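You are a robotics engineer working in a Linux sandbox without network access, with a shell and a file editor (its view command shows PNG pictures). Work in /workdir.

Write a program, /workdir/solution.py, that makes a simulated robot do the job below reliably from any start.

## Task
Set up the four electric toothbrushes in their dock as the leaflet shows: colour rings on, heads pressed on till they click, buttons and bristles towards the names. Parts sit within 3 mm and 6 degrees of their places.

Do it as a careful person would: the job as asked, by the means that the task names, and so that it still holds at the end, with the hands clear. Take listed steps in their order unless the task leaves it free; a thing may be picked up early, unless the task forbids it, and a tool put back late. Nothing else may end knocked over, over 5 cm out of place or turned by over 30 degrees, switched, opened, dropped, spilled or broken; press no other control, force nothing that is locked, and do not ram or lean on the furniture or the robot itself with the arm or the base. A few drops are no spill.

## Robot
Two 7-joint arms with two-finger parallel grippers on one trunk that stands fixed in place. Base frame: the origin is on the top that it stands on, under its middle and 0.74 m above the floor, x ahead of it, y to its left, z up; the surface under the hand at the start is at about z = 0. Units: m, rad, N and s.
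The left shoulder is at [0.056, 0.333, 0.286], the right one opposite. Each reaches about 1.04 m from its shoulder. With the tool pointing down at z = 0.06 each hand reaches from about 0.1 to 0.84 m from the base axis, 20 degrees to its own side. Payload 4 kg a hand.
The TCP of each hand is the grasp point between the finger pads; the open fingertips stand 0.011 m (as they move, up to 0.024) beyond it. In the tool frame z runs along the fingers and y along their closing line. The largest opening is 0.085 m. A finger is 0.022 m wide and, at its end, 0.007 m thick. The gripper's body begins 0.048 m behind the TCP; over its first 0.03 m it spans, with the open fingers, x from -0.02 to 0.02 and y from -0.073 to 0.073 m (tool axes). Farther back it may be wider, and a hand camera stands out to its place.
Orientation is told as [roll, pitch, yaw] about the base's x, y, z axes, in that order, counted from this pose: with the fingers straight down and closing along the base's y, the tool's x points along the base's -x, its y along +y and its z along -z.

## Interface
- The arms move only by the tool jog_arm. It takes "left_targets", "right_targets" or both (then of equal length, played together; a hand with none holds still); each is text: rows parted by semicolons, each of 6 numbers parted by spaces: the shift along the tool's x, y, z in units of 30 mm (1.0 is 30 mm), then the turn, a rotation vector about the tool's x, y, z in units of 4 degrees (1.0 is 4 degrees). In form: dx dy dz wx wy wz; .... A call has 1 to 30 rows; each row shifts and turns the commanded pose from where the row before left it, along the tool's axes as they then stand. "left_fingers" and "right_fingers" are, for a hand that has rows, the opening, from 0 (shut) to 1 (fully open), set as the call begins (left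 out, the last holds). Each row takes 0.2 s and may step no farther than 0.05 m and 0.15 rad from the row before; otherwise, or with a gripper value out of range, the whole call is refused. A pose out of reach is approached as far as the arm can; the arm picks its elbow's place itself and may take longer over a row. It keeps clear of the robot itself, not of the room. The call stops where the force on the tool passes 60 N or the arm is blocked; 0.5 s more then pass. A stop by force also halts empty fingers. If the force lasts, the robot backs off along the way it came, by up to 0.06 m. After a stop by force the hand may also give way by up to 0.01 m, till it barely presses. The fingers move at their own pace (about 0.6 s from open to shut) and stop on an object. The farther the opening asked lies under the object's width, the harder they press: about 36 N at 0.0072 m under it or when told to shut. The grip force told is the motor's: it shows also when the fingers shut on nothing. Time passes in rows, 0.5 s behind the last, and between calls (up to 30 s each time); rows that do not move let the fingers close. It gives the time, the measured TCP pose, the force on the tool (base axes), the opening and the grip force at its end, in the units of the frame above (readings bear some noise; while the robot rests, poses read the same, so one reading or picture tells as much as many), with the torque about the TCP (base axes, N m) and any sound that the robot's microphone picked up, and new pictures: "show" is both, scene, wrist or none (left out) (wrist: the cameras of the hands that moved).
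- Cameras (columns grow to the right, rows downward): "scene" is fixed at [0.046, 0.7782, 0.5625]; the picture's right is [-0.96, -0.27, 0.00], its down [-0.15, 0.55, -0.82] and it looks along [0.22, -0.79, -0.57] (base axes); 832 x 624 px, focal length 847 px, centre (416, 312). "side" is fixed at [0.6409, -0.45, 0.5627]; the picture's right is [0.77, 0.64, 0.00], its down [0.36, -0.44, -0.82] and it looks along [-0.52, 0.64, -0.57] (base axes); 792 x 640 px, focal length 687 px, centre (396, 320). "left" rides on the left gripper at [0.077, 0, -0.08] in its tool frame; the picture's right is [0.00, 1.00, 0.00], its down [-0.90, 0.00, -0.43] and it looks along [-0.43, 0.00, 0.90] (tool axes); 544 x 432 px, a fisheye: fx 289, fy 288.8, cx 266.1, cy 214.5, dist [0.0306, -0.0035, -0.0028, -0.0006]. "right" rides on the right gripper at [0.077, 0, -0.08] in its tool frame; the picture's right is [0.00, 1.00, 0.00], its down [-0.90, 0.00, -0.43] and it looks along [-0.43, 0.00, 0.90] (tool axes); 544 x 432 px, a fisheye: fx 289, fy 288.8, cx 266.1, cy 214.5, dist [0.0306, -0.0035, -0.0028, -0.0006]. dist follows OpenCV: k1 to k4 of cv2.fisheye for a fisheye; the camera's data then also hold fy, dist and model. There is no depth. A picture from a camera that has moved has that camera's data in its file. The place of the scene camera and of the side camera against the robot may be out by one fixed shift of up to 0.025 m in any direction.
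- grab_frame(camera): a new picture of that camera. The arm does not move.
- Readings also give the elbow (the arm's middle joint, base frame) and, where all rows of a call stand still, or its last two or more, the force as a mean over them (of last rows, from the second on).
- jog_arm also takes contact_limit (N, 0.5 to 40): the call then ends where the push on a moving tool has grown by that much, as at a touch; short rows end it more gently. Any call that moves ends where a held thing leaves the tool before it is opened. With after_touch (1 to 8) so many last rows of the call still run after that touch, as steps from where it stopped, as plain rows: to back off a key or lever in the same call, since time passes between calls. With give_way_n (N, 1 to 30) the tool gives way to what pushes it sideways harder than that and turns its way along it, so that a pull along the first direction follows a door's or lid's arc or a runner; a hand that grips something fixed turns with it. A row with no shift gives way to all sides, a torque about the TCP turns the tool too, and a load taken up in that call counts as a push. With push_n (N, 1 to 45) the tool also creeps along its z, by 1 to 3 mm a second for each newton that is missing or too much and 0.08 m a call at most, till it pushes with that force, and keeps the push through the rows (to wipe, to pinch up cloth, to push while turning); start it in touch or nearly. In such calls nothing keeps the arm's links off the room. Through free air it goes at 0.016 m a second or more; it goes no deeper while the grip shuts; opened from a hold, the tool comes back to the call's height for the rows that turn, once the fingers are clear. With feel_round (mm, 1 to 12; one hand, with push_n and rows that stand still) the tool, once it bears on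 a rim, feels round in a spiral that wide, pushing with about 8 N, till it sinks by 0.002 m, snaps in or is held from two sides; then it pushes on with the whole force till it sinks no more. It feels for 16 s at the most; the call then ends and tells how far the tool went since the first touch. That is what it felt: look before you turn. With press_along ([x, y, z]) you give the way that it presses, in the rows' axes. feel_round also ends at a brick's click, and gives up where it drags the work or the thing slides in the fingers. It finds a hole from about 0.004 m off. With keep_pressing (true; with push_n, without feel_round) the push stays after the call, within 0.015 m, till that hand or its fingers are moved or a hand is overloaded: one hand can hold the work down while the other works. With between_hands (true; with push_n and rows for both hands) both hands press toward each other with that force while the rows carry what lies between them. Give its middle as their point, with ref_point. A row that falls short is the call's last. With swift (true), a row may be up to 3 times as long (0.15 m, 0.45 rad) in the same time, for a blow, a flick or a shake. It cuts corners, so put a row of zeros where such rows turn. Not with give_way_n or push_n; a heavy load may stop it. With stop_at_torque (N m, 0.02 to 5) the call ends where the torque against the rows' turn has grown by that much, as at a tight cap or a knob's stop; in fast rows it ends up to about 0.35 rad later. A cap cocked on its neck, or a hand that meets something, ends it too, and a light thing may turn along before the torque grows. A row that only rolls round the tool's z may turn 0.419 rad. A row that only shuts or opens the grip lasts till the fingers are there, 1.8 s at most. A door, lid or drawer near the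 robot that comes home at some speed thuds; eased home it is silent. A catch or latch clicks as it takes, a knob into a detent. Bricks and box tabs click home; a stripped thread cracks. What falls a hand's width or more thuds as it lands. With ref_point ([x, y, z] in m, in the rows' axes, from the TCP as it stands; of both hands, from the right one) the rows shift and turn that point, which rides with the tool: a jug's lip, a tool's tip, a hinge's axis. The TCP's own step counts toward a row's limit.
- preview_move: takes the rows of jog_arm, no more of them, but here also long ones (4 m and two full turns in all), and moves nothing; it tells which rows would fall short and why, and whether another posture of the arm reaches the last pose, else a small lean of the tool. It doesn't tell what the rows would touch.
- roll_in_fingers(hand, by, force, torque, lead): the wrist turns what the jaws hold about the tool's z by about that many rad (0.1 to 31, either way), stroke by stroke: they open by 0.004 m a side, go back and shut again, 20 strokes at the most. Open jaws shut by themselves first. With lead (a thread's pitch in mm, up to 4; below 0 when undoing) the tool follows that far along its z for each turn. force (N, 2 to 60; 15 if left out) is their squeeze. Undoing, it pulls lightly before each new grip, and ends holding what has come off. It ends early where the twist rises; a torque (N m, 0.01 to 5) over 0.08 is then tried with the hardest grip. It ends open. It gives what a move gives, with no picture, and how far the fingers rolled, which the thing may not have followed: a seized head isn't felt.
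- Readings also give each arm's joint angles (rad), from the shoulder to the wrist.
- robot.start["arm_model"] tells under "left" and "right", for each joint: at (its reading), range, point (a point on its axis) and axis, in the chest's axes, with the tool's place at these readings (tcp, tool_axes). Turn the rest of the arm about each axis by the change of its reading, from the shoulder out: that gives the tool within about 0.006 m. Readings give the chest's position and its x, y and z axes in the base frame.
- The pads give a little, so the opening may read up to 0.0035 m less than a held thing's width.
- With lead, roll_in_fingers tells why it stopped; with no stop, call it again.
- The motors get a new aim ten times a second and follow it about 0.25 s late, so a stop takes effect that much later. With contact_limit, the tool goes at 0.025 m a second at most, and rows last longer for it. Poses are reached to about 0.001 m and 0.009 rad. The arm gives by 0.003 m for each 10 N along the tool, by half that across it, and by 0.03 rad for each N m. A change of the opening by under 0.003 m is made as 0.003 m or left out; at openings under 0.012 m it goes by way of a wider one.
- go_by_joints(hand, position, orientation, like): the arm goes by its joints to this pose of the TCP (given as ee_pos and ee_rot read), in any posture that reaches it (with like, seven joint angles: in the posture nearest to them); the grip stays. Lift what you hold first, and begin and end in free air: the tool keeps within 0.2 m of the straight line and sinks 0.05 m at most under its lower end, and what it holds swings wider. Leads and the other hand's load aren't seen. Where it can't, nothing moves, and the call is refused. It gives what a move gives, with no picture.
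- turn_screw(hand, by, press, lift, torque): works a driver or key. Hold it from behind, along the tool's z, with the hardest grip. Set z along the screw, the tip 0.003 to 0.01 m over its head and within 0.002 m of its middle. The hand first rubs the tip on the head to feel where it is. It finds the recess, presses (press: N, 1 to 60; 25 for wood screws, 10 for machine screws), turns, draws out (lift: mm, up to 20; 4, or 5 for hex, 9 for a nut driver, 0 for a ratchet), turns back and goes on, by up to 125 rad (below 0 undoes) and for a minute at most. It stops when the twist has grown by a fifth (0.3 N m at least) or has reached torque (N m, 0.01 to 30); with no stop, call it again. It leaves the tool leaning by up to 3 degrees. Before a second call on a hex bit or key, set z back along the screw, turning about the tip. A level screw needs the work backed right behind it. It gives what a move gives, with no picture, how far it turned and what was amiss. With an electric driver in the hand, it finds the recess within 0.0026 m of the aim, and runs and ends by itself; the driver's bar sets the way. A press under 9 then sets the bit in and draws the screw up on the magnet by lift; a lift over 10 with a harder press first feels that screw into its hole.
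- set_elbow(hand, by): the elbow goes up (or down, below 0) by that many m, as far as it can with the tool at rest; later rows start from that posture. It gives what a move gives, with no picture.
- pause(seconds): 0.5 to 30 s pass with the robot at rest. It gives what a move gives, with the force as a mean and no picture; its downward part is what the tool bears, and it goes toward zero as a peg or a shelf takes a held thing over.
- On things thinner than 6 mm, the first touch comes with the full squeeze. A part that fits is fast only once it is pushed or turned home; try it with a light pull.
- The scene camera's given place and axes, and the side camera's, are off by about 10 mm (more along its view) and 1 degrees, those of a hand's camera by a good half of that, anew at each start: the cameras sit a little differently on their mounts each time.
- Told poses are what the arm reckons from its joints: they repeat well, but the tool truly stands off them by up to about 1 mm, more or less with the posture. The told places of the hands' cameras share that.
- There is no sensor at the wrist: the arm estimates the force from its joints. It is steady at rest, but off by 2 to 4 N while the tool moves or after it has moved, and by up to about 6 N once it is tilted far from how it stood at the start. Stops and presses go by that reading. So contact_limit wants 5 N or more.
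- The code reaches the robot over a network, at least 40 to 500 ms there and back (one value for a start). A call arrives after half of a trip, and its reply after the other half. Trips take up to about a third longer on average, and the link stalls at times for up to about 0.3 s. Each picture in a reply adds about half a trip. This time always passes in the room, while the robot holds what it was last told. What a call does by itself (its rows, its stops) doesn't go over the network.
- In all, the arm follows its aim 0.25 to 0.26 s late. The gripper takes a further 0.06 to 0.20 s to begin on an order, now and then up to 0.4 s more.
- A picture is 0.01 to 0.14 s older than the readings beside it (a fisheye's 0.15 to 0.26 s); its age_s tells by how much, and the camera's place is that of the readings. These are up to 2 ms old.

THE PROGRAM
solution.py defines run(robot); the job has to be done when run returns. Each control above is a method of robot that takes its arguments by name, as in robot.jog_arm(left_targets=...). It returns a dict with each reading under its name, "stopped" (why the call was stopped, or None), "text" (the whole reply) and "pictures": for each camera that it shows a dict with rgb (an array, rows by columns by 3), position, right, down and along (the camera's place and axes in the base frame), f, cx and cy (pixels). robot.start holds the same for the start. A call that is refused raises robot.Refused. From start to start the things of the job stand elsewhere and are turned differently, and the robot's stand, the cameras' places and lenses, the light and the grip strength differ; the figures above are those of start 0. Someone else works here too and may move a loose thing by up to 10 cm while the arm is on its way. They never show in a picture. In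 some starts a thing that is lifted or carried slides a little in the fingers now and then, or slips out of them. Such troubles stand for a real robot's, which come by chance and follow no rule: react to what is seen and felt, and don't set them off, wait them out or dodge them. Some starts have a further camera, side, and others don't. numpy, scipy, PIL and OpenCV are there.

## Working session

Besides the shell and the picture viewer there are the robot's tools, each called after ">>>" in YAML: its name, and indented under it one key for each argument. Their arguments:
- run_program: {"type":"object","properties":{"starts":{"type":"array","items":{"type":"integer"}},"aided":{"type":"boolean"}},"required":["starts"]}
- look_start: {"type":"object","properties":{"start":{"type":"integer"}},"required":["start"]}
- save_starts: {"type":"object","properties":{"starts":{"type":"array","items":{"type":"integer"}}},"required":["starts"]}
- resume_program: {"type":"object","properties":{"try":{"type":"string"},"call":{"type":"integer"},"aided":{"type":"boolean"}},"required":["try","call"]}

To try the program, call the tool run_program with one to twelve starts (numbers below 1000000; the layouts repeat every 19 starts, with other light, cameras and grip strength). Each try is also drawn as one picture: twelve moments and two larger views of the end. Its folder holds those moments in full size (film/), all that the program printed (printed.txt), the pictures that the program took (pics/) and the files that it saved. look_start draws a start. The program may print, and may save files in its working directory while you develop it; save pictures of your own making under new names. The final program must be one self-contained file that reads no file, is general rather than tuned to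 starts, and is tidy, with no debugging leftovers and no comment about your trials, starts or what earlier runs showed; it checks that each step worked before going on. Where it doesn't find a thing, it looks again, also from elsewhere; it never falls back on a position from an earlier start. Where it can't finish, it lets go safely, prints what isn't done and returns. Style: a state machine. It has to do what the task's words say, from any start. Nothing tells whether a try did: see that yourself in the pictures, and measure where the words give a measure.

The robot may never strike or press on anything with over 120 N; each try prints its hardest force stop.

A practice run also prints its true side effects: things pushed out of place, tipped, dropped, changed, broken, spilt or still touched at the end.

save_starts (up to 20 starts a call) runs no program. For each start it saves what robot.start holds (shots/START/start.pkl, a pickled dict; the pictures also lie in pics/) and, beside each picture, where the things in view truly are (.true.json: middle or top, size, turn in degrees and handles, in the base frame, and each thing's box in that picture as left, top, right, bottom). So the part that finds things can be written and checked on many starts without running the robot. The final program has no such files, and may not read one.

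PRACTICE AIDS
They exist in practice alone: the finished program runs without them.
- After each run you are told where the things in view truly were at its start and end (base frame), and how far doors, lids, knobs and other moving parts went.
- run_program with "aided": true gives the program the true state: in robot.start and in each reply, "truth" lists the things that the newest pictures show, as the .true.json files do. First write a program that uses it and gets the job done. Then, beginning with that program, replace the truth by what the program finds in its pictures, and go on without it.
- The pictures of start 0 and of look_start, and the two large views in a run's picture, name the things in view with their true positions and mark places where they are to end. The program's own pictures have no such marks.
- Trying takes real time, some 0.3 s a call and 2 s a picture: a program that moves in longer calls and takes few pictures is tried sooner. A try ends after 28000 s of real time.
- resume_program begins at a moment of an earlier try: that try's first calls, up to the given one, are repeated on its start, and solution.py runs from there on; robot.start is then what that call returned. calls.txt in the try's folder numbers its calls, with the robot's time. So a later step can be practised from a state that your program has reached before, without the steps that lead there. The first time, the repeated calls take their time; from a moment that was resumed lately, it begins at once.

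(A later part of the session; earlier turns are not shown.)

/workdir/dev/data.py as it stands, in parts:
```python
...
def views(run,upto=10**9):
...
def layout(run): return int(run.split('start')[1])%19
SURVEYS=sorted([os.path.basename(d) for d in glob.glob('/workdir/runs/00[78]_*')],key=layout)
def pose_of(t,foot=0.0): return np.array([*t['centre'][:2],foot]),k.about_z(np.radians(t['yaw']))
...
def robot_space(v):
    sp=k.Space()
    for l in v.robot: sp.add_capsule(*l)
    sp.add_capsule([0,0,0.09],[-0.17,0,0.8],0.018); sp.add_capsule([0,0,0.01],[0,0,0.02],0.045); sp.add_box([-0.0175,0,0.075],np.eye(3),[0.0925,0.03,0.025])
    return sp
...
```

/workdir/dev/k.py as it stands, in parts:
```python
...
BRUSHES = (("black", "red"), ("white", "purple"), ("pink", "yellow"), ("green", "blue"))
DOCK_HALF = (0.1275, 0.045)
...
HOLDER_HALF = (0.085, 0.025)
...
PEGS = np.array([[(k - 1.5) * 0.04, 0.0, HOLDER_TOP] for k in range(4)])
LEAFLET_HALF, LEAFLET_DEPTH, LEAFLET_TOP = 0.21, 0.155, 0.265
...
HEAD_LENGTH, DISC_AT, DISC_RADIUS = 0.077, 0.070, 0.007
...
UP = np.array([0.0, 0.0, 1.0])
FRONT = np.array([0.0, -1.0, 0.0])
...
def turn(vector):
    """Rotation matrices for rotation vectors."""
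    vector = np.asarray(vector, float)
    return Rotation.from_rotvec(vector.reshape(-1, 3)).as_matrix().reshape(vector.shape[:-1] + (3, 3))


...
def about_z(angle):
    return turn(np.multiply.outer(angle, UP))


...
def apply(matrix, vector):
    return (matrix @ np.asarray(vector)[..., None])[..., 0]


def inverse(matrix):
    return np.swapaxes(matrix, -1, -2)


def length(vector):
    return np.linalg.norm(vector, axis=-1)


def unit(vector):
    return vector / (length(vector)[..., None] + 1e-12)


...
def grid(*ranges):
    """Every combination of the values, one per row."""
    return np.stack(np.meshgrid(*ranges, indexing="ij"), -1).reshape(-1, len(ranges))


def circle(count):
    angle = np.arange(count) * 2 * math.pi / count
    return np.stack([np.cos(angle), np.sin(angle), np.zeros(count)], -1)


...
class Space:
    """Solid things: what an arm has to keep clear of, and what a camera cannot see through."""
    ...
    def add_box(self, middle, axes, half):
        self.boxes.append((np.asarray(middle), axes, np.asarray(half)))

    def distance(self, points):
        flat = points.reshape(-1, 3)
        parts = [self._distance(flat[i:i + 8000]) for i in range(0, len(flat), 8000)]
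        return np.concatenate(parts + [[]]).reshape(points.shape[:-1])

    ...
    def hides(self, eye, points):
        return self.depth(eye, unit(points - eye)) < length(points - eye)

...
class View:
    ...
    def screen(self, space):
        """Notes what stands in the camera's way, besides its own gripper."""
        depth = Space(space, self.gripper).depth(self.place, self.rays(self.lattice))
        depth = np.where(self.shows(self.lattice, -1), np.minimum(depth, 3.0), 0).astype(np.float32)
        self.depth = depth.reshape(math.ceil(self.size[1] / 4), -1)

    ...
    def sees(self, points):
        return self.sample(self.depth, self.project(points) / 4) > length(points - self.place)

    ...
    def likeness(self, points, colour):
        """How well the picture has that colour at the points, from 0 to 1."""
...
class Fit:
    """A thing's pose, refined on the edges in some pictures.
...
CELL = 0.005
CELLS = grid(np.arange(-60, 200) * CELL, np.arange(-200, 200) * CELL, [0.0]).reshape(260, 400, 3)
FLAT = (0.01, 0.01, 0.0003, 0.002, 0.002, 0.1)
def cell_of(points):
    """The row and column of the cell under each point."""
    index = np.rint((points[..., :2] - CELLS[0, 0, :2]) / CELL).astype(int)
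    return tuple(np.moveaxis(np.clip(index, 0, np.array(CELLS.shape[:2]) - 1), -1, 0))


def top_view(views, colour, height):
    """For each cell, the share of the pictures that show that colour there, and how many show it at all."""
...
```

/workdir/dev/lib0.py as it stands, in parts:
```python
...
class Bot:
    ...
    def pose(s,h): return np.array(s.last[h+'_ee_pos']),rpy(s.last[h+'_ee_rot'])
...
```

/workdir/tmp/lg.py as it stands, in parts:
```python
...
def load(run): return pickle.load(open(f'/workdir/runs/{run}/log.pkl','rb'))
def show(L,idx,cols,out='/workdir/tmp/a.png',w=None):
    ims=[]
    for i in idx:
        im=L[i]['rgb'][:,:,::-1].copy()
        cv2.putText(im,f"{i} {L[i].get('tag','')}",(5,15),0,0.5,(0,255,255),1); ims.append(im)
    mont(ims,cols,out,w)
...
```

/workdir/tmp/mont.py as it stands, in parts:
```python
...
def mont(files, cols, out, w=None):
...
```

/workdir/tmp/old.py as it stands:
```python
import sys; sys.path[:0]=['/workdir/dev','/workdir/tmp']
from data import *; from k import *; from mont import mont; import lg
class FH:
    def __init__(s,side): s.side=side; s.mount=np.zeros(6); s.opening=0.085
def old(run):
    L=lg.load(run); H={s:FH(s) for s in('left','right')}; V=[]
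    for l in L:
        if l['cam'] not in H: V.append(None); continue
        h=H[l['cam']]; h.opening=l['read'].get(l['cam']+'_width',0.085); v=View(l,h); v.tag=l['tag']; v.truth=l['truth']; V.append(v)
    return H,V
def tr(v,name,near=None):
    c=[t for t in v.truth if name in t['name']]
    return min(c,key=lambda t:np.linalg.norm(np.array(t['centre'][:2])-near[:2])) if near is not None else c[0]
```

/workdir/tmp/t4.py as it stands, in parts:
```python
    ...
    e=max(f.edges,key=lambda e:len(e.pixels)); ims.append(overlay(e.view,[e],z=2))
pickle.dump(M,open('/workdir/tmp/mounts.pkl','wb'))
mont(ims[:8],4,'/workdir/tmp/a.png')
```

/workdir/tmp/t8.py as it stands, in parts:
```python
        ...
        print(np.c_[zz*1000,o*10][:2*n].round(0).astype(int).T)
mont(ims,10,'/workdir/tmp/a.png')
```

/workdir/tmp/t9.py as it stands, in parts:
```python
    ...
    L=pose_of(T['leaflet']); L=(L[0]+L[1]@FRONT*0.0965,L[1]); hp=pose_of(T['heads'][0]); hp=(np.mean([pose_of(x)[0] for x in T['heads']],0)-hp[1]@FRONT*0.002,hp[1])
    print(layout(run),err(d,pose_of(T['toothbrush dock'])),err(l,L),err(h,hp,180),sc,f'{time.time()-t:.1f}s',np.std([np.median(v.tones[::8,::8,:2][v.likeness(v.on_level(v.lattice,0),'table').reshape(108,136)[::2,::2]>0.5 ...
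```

```bash
cd /workdir; cat >> src/f_find.py <<'EOF'


def find_wall(table, leaflet):
    """The table's straight edge behind the leaflet: the way towards it, and its distance from the origin."""
    ways = apply(about_z(np.radians(np.arange(-30.0, 31))), leaflet[1][:, 1])
    reach = CELLS[table][::3] @ ways.T
    far = np.percentile(reach, 99.8, axis=0)
    best = (reach > far - 0.04).sum(0).argmax()
    return ways[best], far[best]


def disc(radius):
    return cv2.getStructuringElement(cv2.MORPH_ELLIPSE, (2 * round(radius / CELL) + 1,) * 2)


def largest_patch(mask):
    labels, _ = ndimage.label(cv2.morphologyEx(mask.astype(np.uint8), cv2.MORPH_OPEN, disc(0.01)))
    return labels == 1 + np.bincount(labels.ravel(), minlength=2)[1:].argmax()


def hull_of(mask):
    corners = cv2.convexHull(cv2.findNonZero(mask.astype(np.uint8)))
    return cv2.fillConvexPoly(np.zeros(mask.shape, np.uint8), corners, 1) > 0


def resemblance(part, views, positions, axes):
    """How much the pictures look as if the part were at each pose (0 to 1), and how much of it they show."""
    colours, table = part.probes
    points = positions[:, None] + table[:, :3] @ inverse(axes)
    inside, outside = np.maximum(table[:, 4], 0), np.maximum(-table[:, 4], 0)
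    total, shown = np.zeros((2, len(positions)))
    for view in views:
        probes = points + table[:, 3:4] * unit(np.cross(points - view.place, axes[..., None, :, 2]))
        seen, like = view.sees(probes), np.zeros(probes.shape[:2])
        for colour in set(colours):
            like[:, colours == colour] = view.likeness(probes[:, colours == colour], colour)
        like *= seen
        total += like @ inside / inside.sum() * (1 - like @ outside / np.maximum(seen @ outside, 1))
        shown += seen @ inside / inside.sum()
    return total / np.maximum(shown, 0.7), shown


def candidates(part, views, positions, attitudes, count=3):
    """The likeliest poses (score, position, axes) of the part, well apart from one another."""
    if not len(positions):
        return []
    middle = UP * part.kind.length / 2
    shifts = [(axes[2, 2] > 0.5) * -middle * 0 for axes in attitudes]
    return shifts
EOF
python - <<'EOF'
p='/workdir/src/f_find.py'; s=open(p).read()
s=s[:s.index('def candidates(')]+'''def candidates(part, views, spots, stances, count=3):
    """The likeliest poses of the part with their scores, for each stance (offset, axes) on each spot."""
    scores = np.array([resemblance(part, views, spots + offset, axes)[0] for offset, axes in stances])
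    nearby = grid(*[np.arange(-2, 3) * CELL / 4] * 2, [0.0])
    found = []
    while len(found) < count and scores.max(initial=0) > 0.12:
        stance, spot = np.unravel_index(scores.argmax(), scores.shape)
        offset, axes = stances[stance]
        positions = spots[spot] + offset + nearby
        finer = resemblance(part, views, positions, axes)[0]
        found.append((finer.max(), (positions[finer > 0.95 * finer.max()].mean(0), axes)))
        scores[:, length(spots - spots[spot]) < 0.025] = 0
    return found


def find_front(pose, views, cover):
    """Which way a handle's grey panel faces: its axes or None, and how well each way round it has been seen."""
    spokes = circle(72)
    points = pose[0] + (0.0135 * spokes[:, None] + np.outer([0.056, 0.066, 0.076, 0.106, 0.111], UP)) @ pose[1].T
    contrast, weight = np.zeros((2, len(spokes)))
    for view in views:
        sight = view.place - points[:, 2]
        head_on = (unit(sight) * (spokes @ pose[1].T)).sum(1)
        slant = length(np.cross(unit(sight), pose[1][:, 2]))
        seen = view.sees(points).all(1) & (head_on > 0.3 * slant) & (slant > 0.2)
        seen &= ~cover.hides(view.place, points.reshape(-1, 3)).reshape(72, -1).any(1)
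        sharpness = seen * (head_on / length(sight)) ** 2
        tints = view.tints(points)
        contrast += sharpness * np.minimum(length(tints[:, :3].mean(1) - tints[:, 3:].mean(1)), 0.7)
        weight += sharpness
    return contrast / (weight + 1e-6), weight
'''
open(p,'w').write(s)
EOF
cat > src/g_parts.py <<'EOF'


# ---------------------------------------------------------------- the parts

def probe_table(*groups):
    """Probes as colours and rows of point, offset across the line of sight, and weight (below 0: not that colour)."""
    rows = [(colour, [*point, aside, weight]) for colour, points, offsets, weight in groups
            for point in points for aside in offsets]
    return np.array([colour for colour, _ in rows]), np.array([row for _, row in rows])


def on_axis(*heights):
    return np.outer(heights, UP)


class Part:
    def __init__(self, slot):
        self.slot = slot
        self.pose = None


class Handle(Part):
    outline = staticmethod(handle_outline)

    def __init__(self, slot):
        super().__init__(slot)
        colour = BRUSHES[slot][0]
        self.name = colour + " handle"
        self.probes = probe_table((colour, on_axis(0.010, 0.022, 0.105, 0.118, 0.130), [0], 1),
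                                  (colour, on_axis(0.045, 0.080), [-0.009, 0.009], 0.5),
                                  (colour, on_axis(0.020, 0.060, 0.110), [-0.021, 0.021], -1))


class Ring(Part):
    outline = staticmethod(ring_outline)

    def __init__(self, slot):
        super().__init__(slot)
        colour = BRUSHES[slot][1]
        self.name = colour + " ring"
        self.probes = probe_table((colour, 0.0072 * circle(8) + 0.006 * UP, [0], 1),
                                  (colour, 0.018 * circle(8) + 0.004 * UP, [0], -1))


class Head(Part):
    outline = staticmethod(head_outline)
    name = "brush head"
    probes = probe_table(("white", on_axis(0.010, 0.022, 0.036, 0.050), [0], 1),
                         ("bristle", on_axis(DISC_AT) + 0.008 * FRONT, [-0.002, 0.002], 2),
                         ("white", on_axis(0.012, 0.040), [-0.013, 0.013], -1))
EOF
cat src/*.py > dev/k.py
cat > tmp/t10.py <<'EOF'
from old import *
import time,k
M=pickle.load(open('/workdir/tmp/mounts.pkl','rb')); ims=[]; prof=[]
for run in SURVEYS:
    H,V=views(run); T=shot_truth(layout(run)); t=time.time()
    for s,h in H.items(): h.mount=M[run][s]
    L=pose_of(T['leaflet']); L=(L[0]+L[1]@FRONT*0.0965,L[1]); D=pose_of(T['toothbrush dock']); hp=pose_of(T['heads'][0]); hp=(np.mean([pose_of(x)[0] for x in T['heads']],0)-hp[1]@FRONT*0.002,hp[1])
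    fixed=Space(); sl=np.array([0,LEAFLET_DEPTH,LEAFLET_TOP]); ax=L[1]@turn([math.atan2(sl[2],sl[1]),0,0]); fixed.add_box(L[0]+L[1]@sl/2-ax[:,2]*0.004,ax,[0.21,length(sl)/2,0.004]); fixed.add_box(L[0]+L[1]@[0,0.1,0],L[1],[0.21,0.1,0.004])
    for v in V: v.screen(Space(robot_space(v),fixed))
    share,count=top_view(V,'table',0.0)
    table=largest_patch((share*count>0.8)&(share>0.3)); way,far=find_wall(table,L); hull=hull_of(table)
    low=Space(fixed,robot_space(V[0])); low.add_box(D[0],D[1],[*DOCK_HALF,0.02]); low.add_box(hp[0],hp[1],[*HOLDER_HALF,0.012])
    dist=low.distance(CELLS)
    odd=cv2.dilate(((share<0.55)&(count>0)&(dist>0.006)).astype(np.uint8),disc(0.005))>0
    spots=CELLS[odd&hull&(dist>0.008)&(CELLS@way<far-0.03)]
    local=(CELLS-L[0])@L[1]
    tall=~table&(hull|(CELLS@way>far-0.3))&(dist>0.03)&~((np.abs(local[...,0])<0.33)&(local[...,1]<0.3))
    tall=cv2.morphologyEx(tall.astype(np.uint8),cv2.MORPH_OPEN,disc(0.035))>0
    im=np.dstack([table*120+hull*60,odd*0,tall*255]).astype(np.uint8); im[cell_of(spots)]=(0,255,0); im[np.abs(CELLS@way-far)<0.004]=255; ims.append(im[::-1,::-1].copy())
    o=f'{layout(run)} n{len(spots)} wall {np.degrees(math.atan2(way[1],way[0])):.0f} {far:.3f}'
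    for cls,fmt,idx in((Handle,'%s toothbrush handle',0),(Ring,'%s brush ring',1)):
        for i in range(4):
            p=cls(i); c=candidates(p,V,spots,[(np.zeros(3),np.eye(3))],2); tp=pose_of(T[fmt%BRUSHES[i][idx]])
            if not c: o+=' NONE'; continue
            f=Fit(p.outline,c[0][1],V,FLAT,3)
            o+=f" {BRUSHES[i][idx][:2]} {c[0][0]:.2f}/{c[1][0] if len(c)>1 else 0:.2f} e{length(f.pose[0]-tp[0])*1000:.0f} s{f.support:.1f}"
            if cls is Handle:
                ct,w=find_front((f.pose[0],tp[1]),V,Space()); prof.append((i,ct,w))
    h=Head(0); o+=' hd '+' '.join(str(resemblance(h,V,hp[0]+PEGS@hp[1].T,hp[1]@about_z(a))[0].round(1)) for a in(0,np.pi))
    print(o,f'{time.time()-t:.1f}s')
pl=np.zeros((260,400,3),np.uint8)
for n,(i,ct,w) in enumerate(sorted(prof,key=lambda p:p[0])):
    pl[n*4+i*4:n*4+i*4+4,:360]=np.repeat(np.roll(np.where(w[:,None]>0.3,ct[:,None]/0.7*255,[90,0,0]),-18,0),5,0)
mont(ims+[pl],4,'/workdir/tmp/a.png')
EOF
cd tmp; python t10.py
```

```text
0 n4687 wall 1 0.805 bl 0.59/0.34 e2 s0.6 wh 0.98/0.82 e0 s0.7 pi 0.89/0.39 e0 s0.7 gr 0.88/0.51 e1 s0.8 re 0.84/0.57 e3 s0.6 pu 1.00/0.00 e2 s0.6 ye 1.00/0.27 e2 s0.5 bl 0.99/0.24 e0 s0.6 hd [0.6 0.7 0.7 0.7] [0.3 0.4 0.3 0.3] 2.7s
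1 n4928 wall 0 0.800 bl 0.72/0.45 e1 s0.5 wh 0.99/0.91 e1 s0.7 pi 0.95/0.51 e1 s0.8 gr 0.83/0.53 e1 s0.7 re 0.98/0.40 e5 s0.6 pu 1.00/0.00 e2 s0.6 ye 0.99/0.37 e2 s0.6 bl 0.97/0.50 e1 s0.6 hd [0.9 0.8 0.8 0.7] [0.4 0.4 0.4 0.3] 2.8s
2 n3467 wall 46 0.602 bl 0.67/0.52 e407 s0.3 wh 0.96/0.86 e1 s0.7 pi 0.90/0.39 e1 s0.7 gr 0.91/0.47 e1 s0.7 re 0.92/0.41 e2 s0.6 pu 0.95/0.00 e2 s0.7 ye 0.90/0.26 e5 s0.6 bl 0.78/0.29 e3 s0.7 hd [0.5 0.4 0.3 0.3] [0.3 0.3 0.2 0.2] 2.4s
3 n6189 wall -1 0.801 bl 0.61/0.51 e2 s0.6 wh 0.94/0.92 e1 s0.7 pi 0.81/0.42 e1 s0.7 gr 0.95/0.62 e2 s0.7 re 0.95/0.32 e3 s0.6 pu 0.89/0.14 e2 s0.7 ye 0.96/0.36 e2 s0.6 bl 0.73/0.14 e1 s0.6 hd [0.4 0.5 0.4 0.4] [0.2 0.2 0.2 0.2] 3.3s
4 n5442 wall 0 0.805 bl 0.73/0.61 e0 s0.5 wh 0.98/0.85 e1 s0.7 pi 0.94/0.52 e1 s0.8 gr 0.98/0.59 e1 s0.8 re 0.98/0.35 e2 s0.6 pu 0.97/0.00 e1 s0.6 ye 0.81/0.38 e3 s0.6 bl 0.92/0.25 e2 s0.6 hd [0.7 0.4 0.3 0.4] [0.3 0.2 0.1 0.2] 3.1s
5 n7110 wall -0 0.705 bl 0.75/0.71 e515 s0.4 wh 0.96/0.90 e1 s0.7 pi 0.92/0.66 e1 s0.7 gr 0.98/0.80 e1 s0.7 re 0.99/0.45 e2 s0.7 pu 0.85/0.00 e2 s0.7 ye 0.98/0.42 e2 s0.6 bl 0.47/0.31 e3 s0.7 hd [0.7 0.5 0.6 0.8] [0.4 0.3 0.3 0.4] 3.2s
6 n7096 wall 45 0.555 bl 0.62/0.56 e252 s0.3 wh 1.00/0.87 e1 s0.7 pi 0.98/0.41 e1 s0.7 gr 0.98/0.33 e1 s0.8 re 0.68/0.47 e5 s0.5 pu 0.90/0.00 e2 s0.7 ye 0.93/0.30 e1 s0.6 bl 0.95/0.22 e1 s0.6 hd [0.7 0.6 0.5 0.5] [0.5 0.4 0.3 0.4] 3.5s
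7 n8999 wall -0 0.800 bl 0.81/0.38 e436 s0.3 wh 0.99/0.91 e1 s0.8 pi 0.59/0.41 e1 s0.8 gr 0.85/0.60 e1 s0.8 re 0.90/0.44 e1 s0.6 pu 0.88/0.00 e3 s0.6 ye 0.96/0.31 e1 s0.6 bl 0.78/0.33 e1 s0.6 hd [0.8 0.8 0.7 0.6] [0.4 0.4 0.4 0.3] 4.4s
8 n4515 wall 45 0.605 bl 0.72/0.65 e1 s0.7 wh 0.97/0.95 e1 s0.7 pi 1.00/0.53 e1 s0.8 gr 0.98/0.33 e1 s0.8 re 0.98/0.28 e3 s0.7 pu 0.87/0.00 e2 s0.7 ye 0.90/0.31 e4 s0.8 bl 0.70/0.00 e2 s0.7 hd [0.6 0.5 0.5 0.5] [0.3 0.2 0.2 0.3] 2.9s
9 n5361 wall -1 0.798 bl 0.54/0.43 e2 s0.5 wh 0.96/0.93 e1 s0.6 pi 0.98/0.33 e1 s0.6 gr 0.95/0.42 e1 s0.6 re 1.00/0.30 e3 s0.5 pu 0.93/0.00 e2 s0.6 ye 0.96/0.42 e3 s0.7 bl 0.66/0.00 e2 s0.6 hd [0.4 0.4 0.5 0.7] [0.3 0.3 0.3 0.4] 3.0s
10 n5805 wall 0 0.755 bl 0.93/0.72 e519 s0.5 wh 0.98/0.85 e3 s0.7 pi 0.99/0.51 e1 s0.7 gr 0.79/0.44 e1 s0.6 re 0.89/0.42 e3 s0.7 pu 1.00/0.00 e2 s0.6 ye 1.00/0.36 e3 s0.6 bl 0.80/0.38 e3 s0.7 hd [0.7 0.7 0.7 0.7] [0.4 0.4 0.4 0.4] 3.2s
11 n7091 wall 0 0.750 bl 0.72/0.68 e262 s0.4 wh 1.00/0.91 e1 s0.6 pi 0.97/0.42 e1 s0.7 gr 0.80/0.49 e1 s0.6 re 0.91/0.37 e1 s0.6 pu 0.98/0.00 e1 s0.6 ye 0.97/0.31 e4 s0.7 bl 0.91/0.50 e2 s0.6 hd [0.9 0.8 0.7 0.6] [0.5 0.4 0.4 0.3] 3.1s
12 n4329 wall 45 0.608 bl 0.69/0.60 e241 s0.4 wh 0.98/0.89 e1 s0.7 pi 0.97/0.47 e1 s0.8 gr 0.93/0.26 e1 s0.7 re 0.96/0.23 e3 s0.6 pu 0.85/0.00 e2 s0.6 ye 0.95/0.35 e1 s0.6 bl 0.68/0.13 e1 s0.7 hd [0.5 0.5 0.5 0.5] [0.3 0.3 0.4 0.3] 2.7s
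13 n4917 wall -0 0.700 bl 0.68/0.60 e1 s0.7 wh 1.00/0.90 e0 s0.8 pi 0.85/0.50 e1 s0.8 gr 0.80/0.42 e1 s0.7 re 1.00/0.30 e2 s0.6 pu 0.98/0.14 e0 s0.7 ye 0.94/0.26 e1 s0.6 bl 0.83/0.19 e1 s0.6 hd [0.2 0.2 0.2 0.3] [0.1 0.1 0.1 0.1] 3.0s
14 n6453 wall 45 0.605 bl 0.75/0.42 e272 s0.4 wh 1.00/0.86 e2 s0.7 pi 0.59/0.33 e1 s0.8 gr 1.00/0.40 e2 s0.8 re 0.93/0.63 e1 s0.6 pu 0.80/0.00 e2 s0.7 ye 0.90/0.34 e2 s0.8 bl 0.77/0.28 e1 s0.7 hd [0.8 0.6 0.4 0.5] [0.4 0.3 0.2 0.3] 3.5s
```

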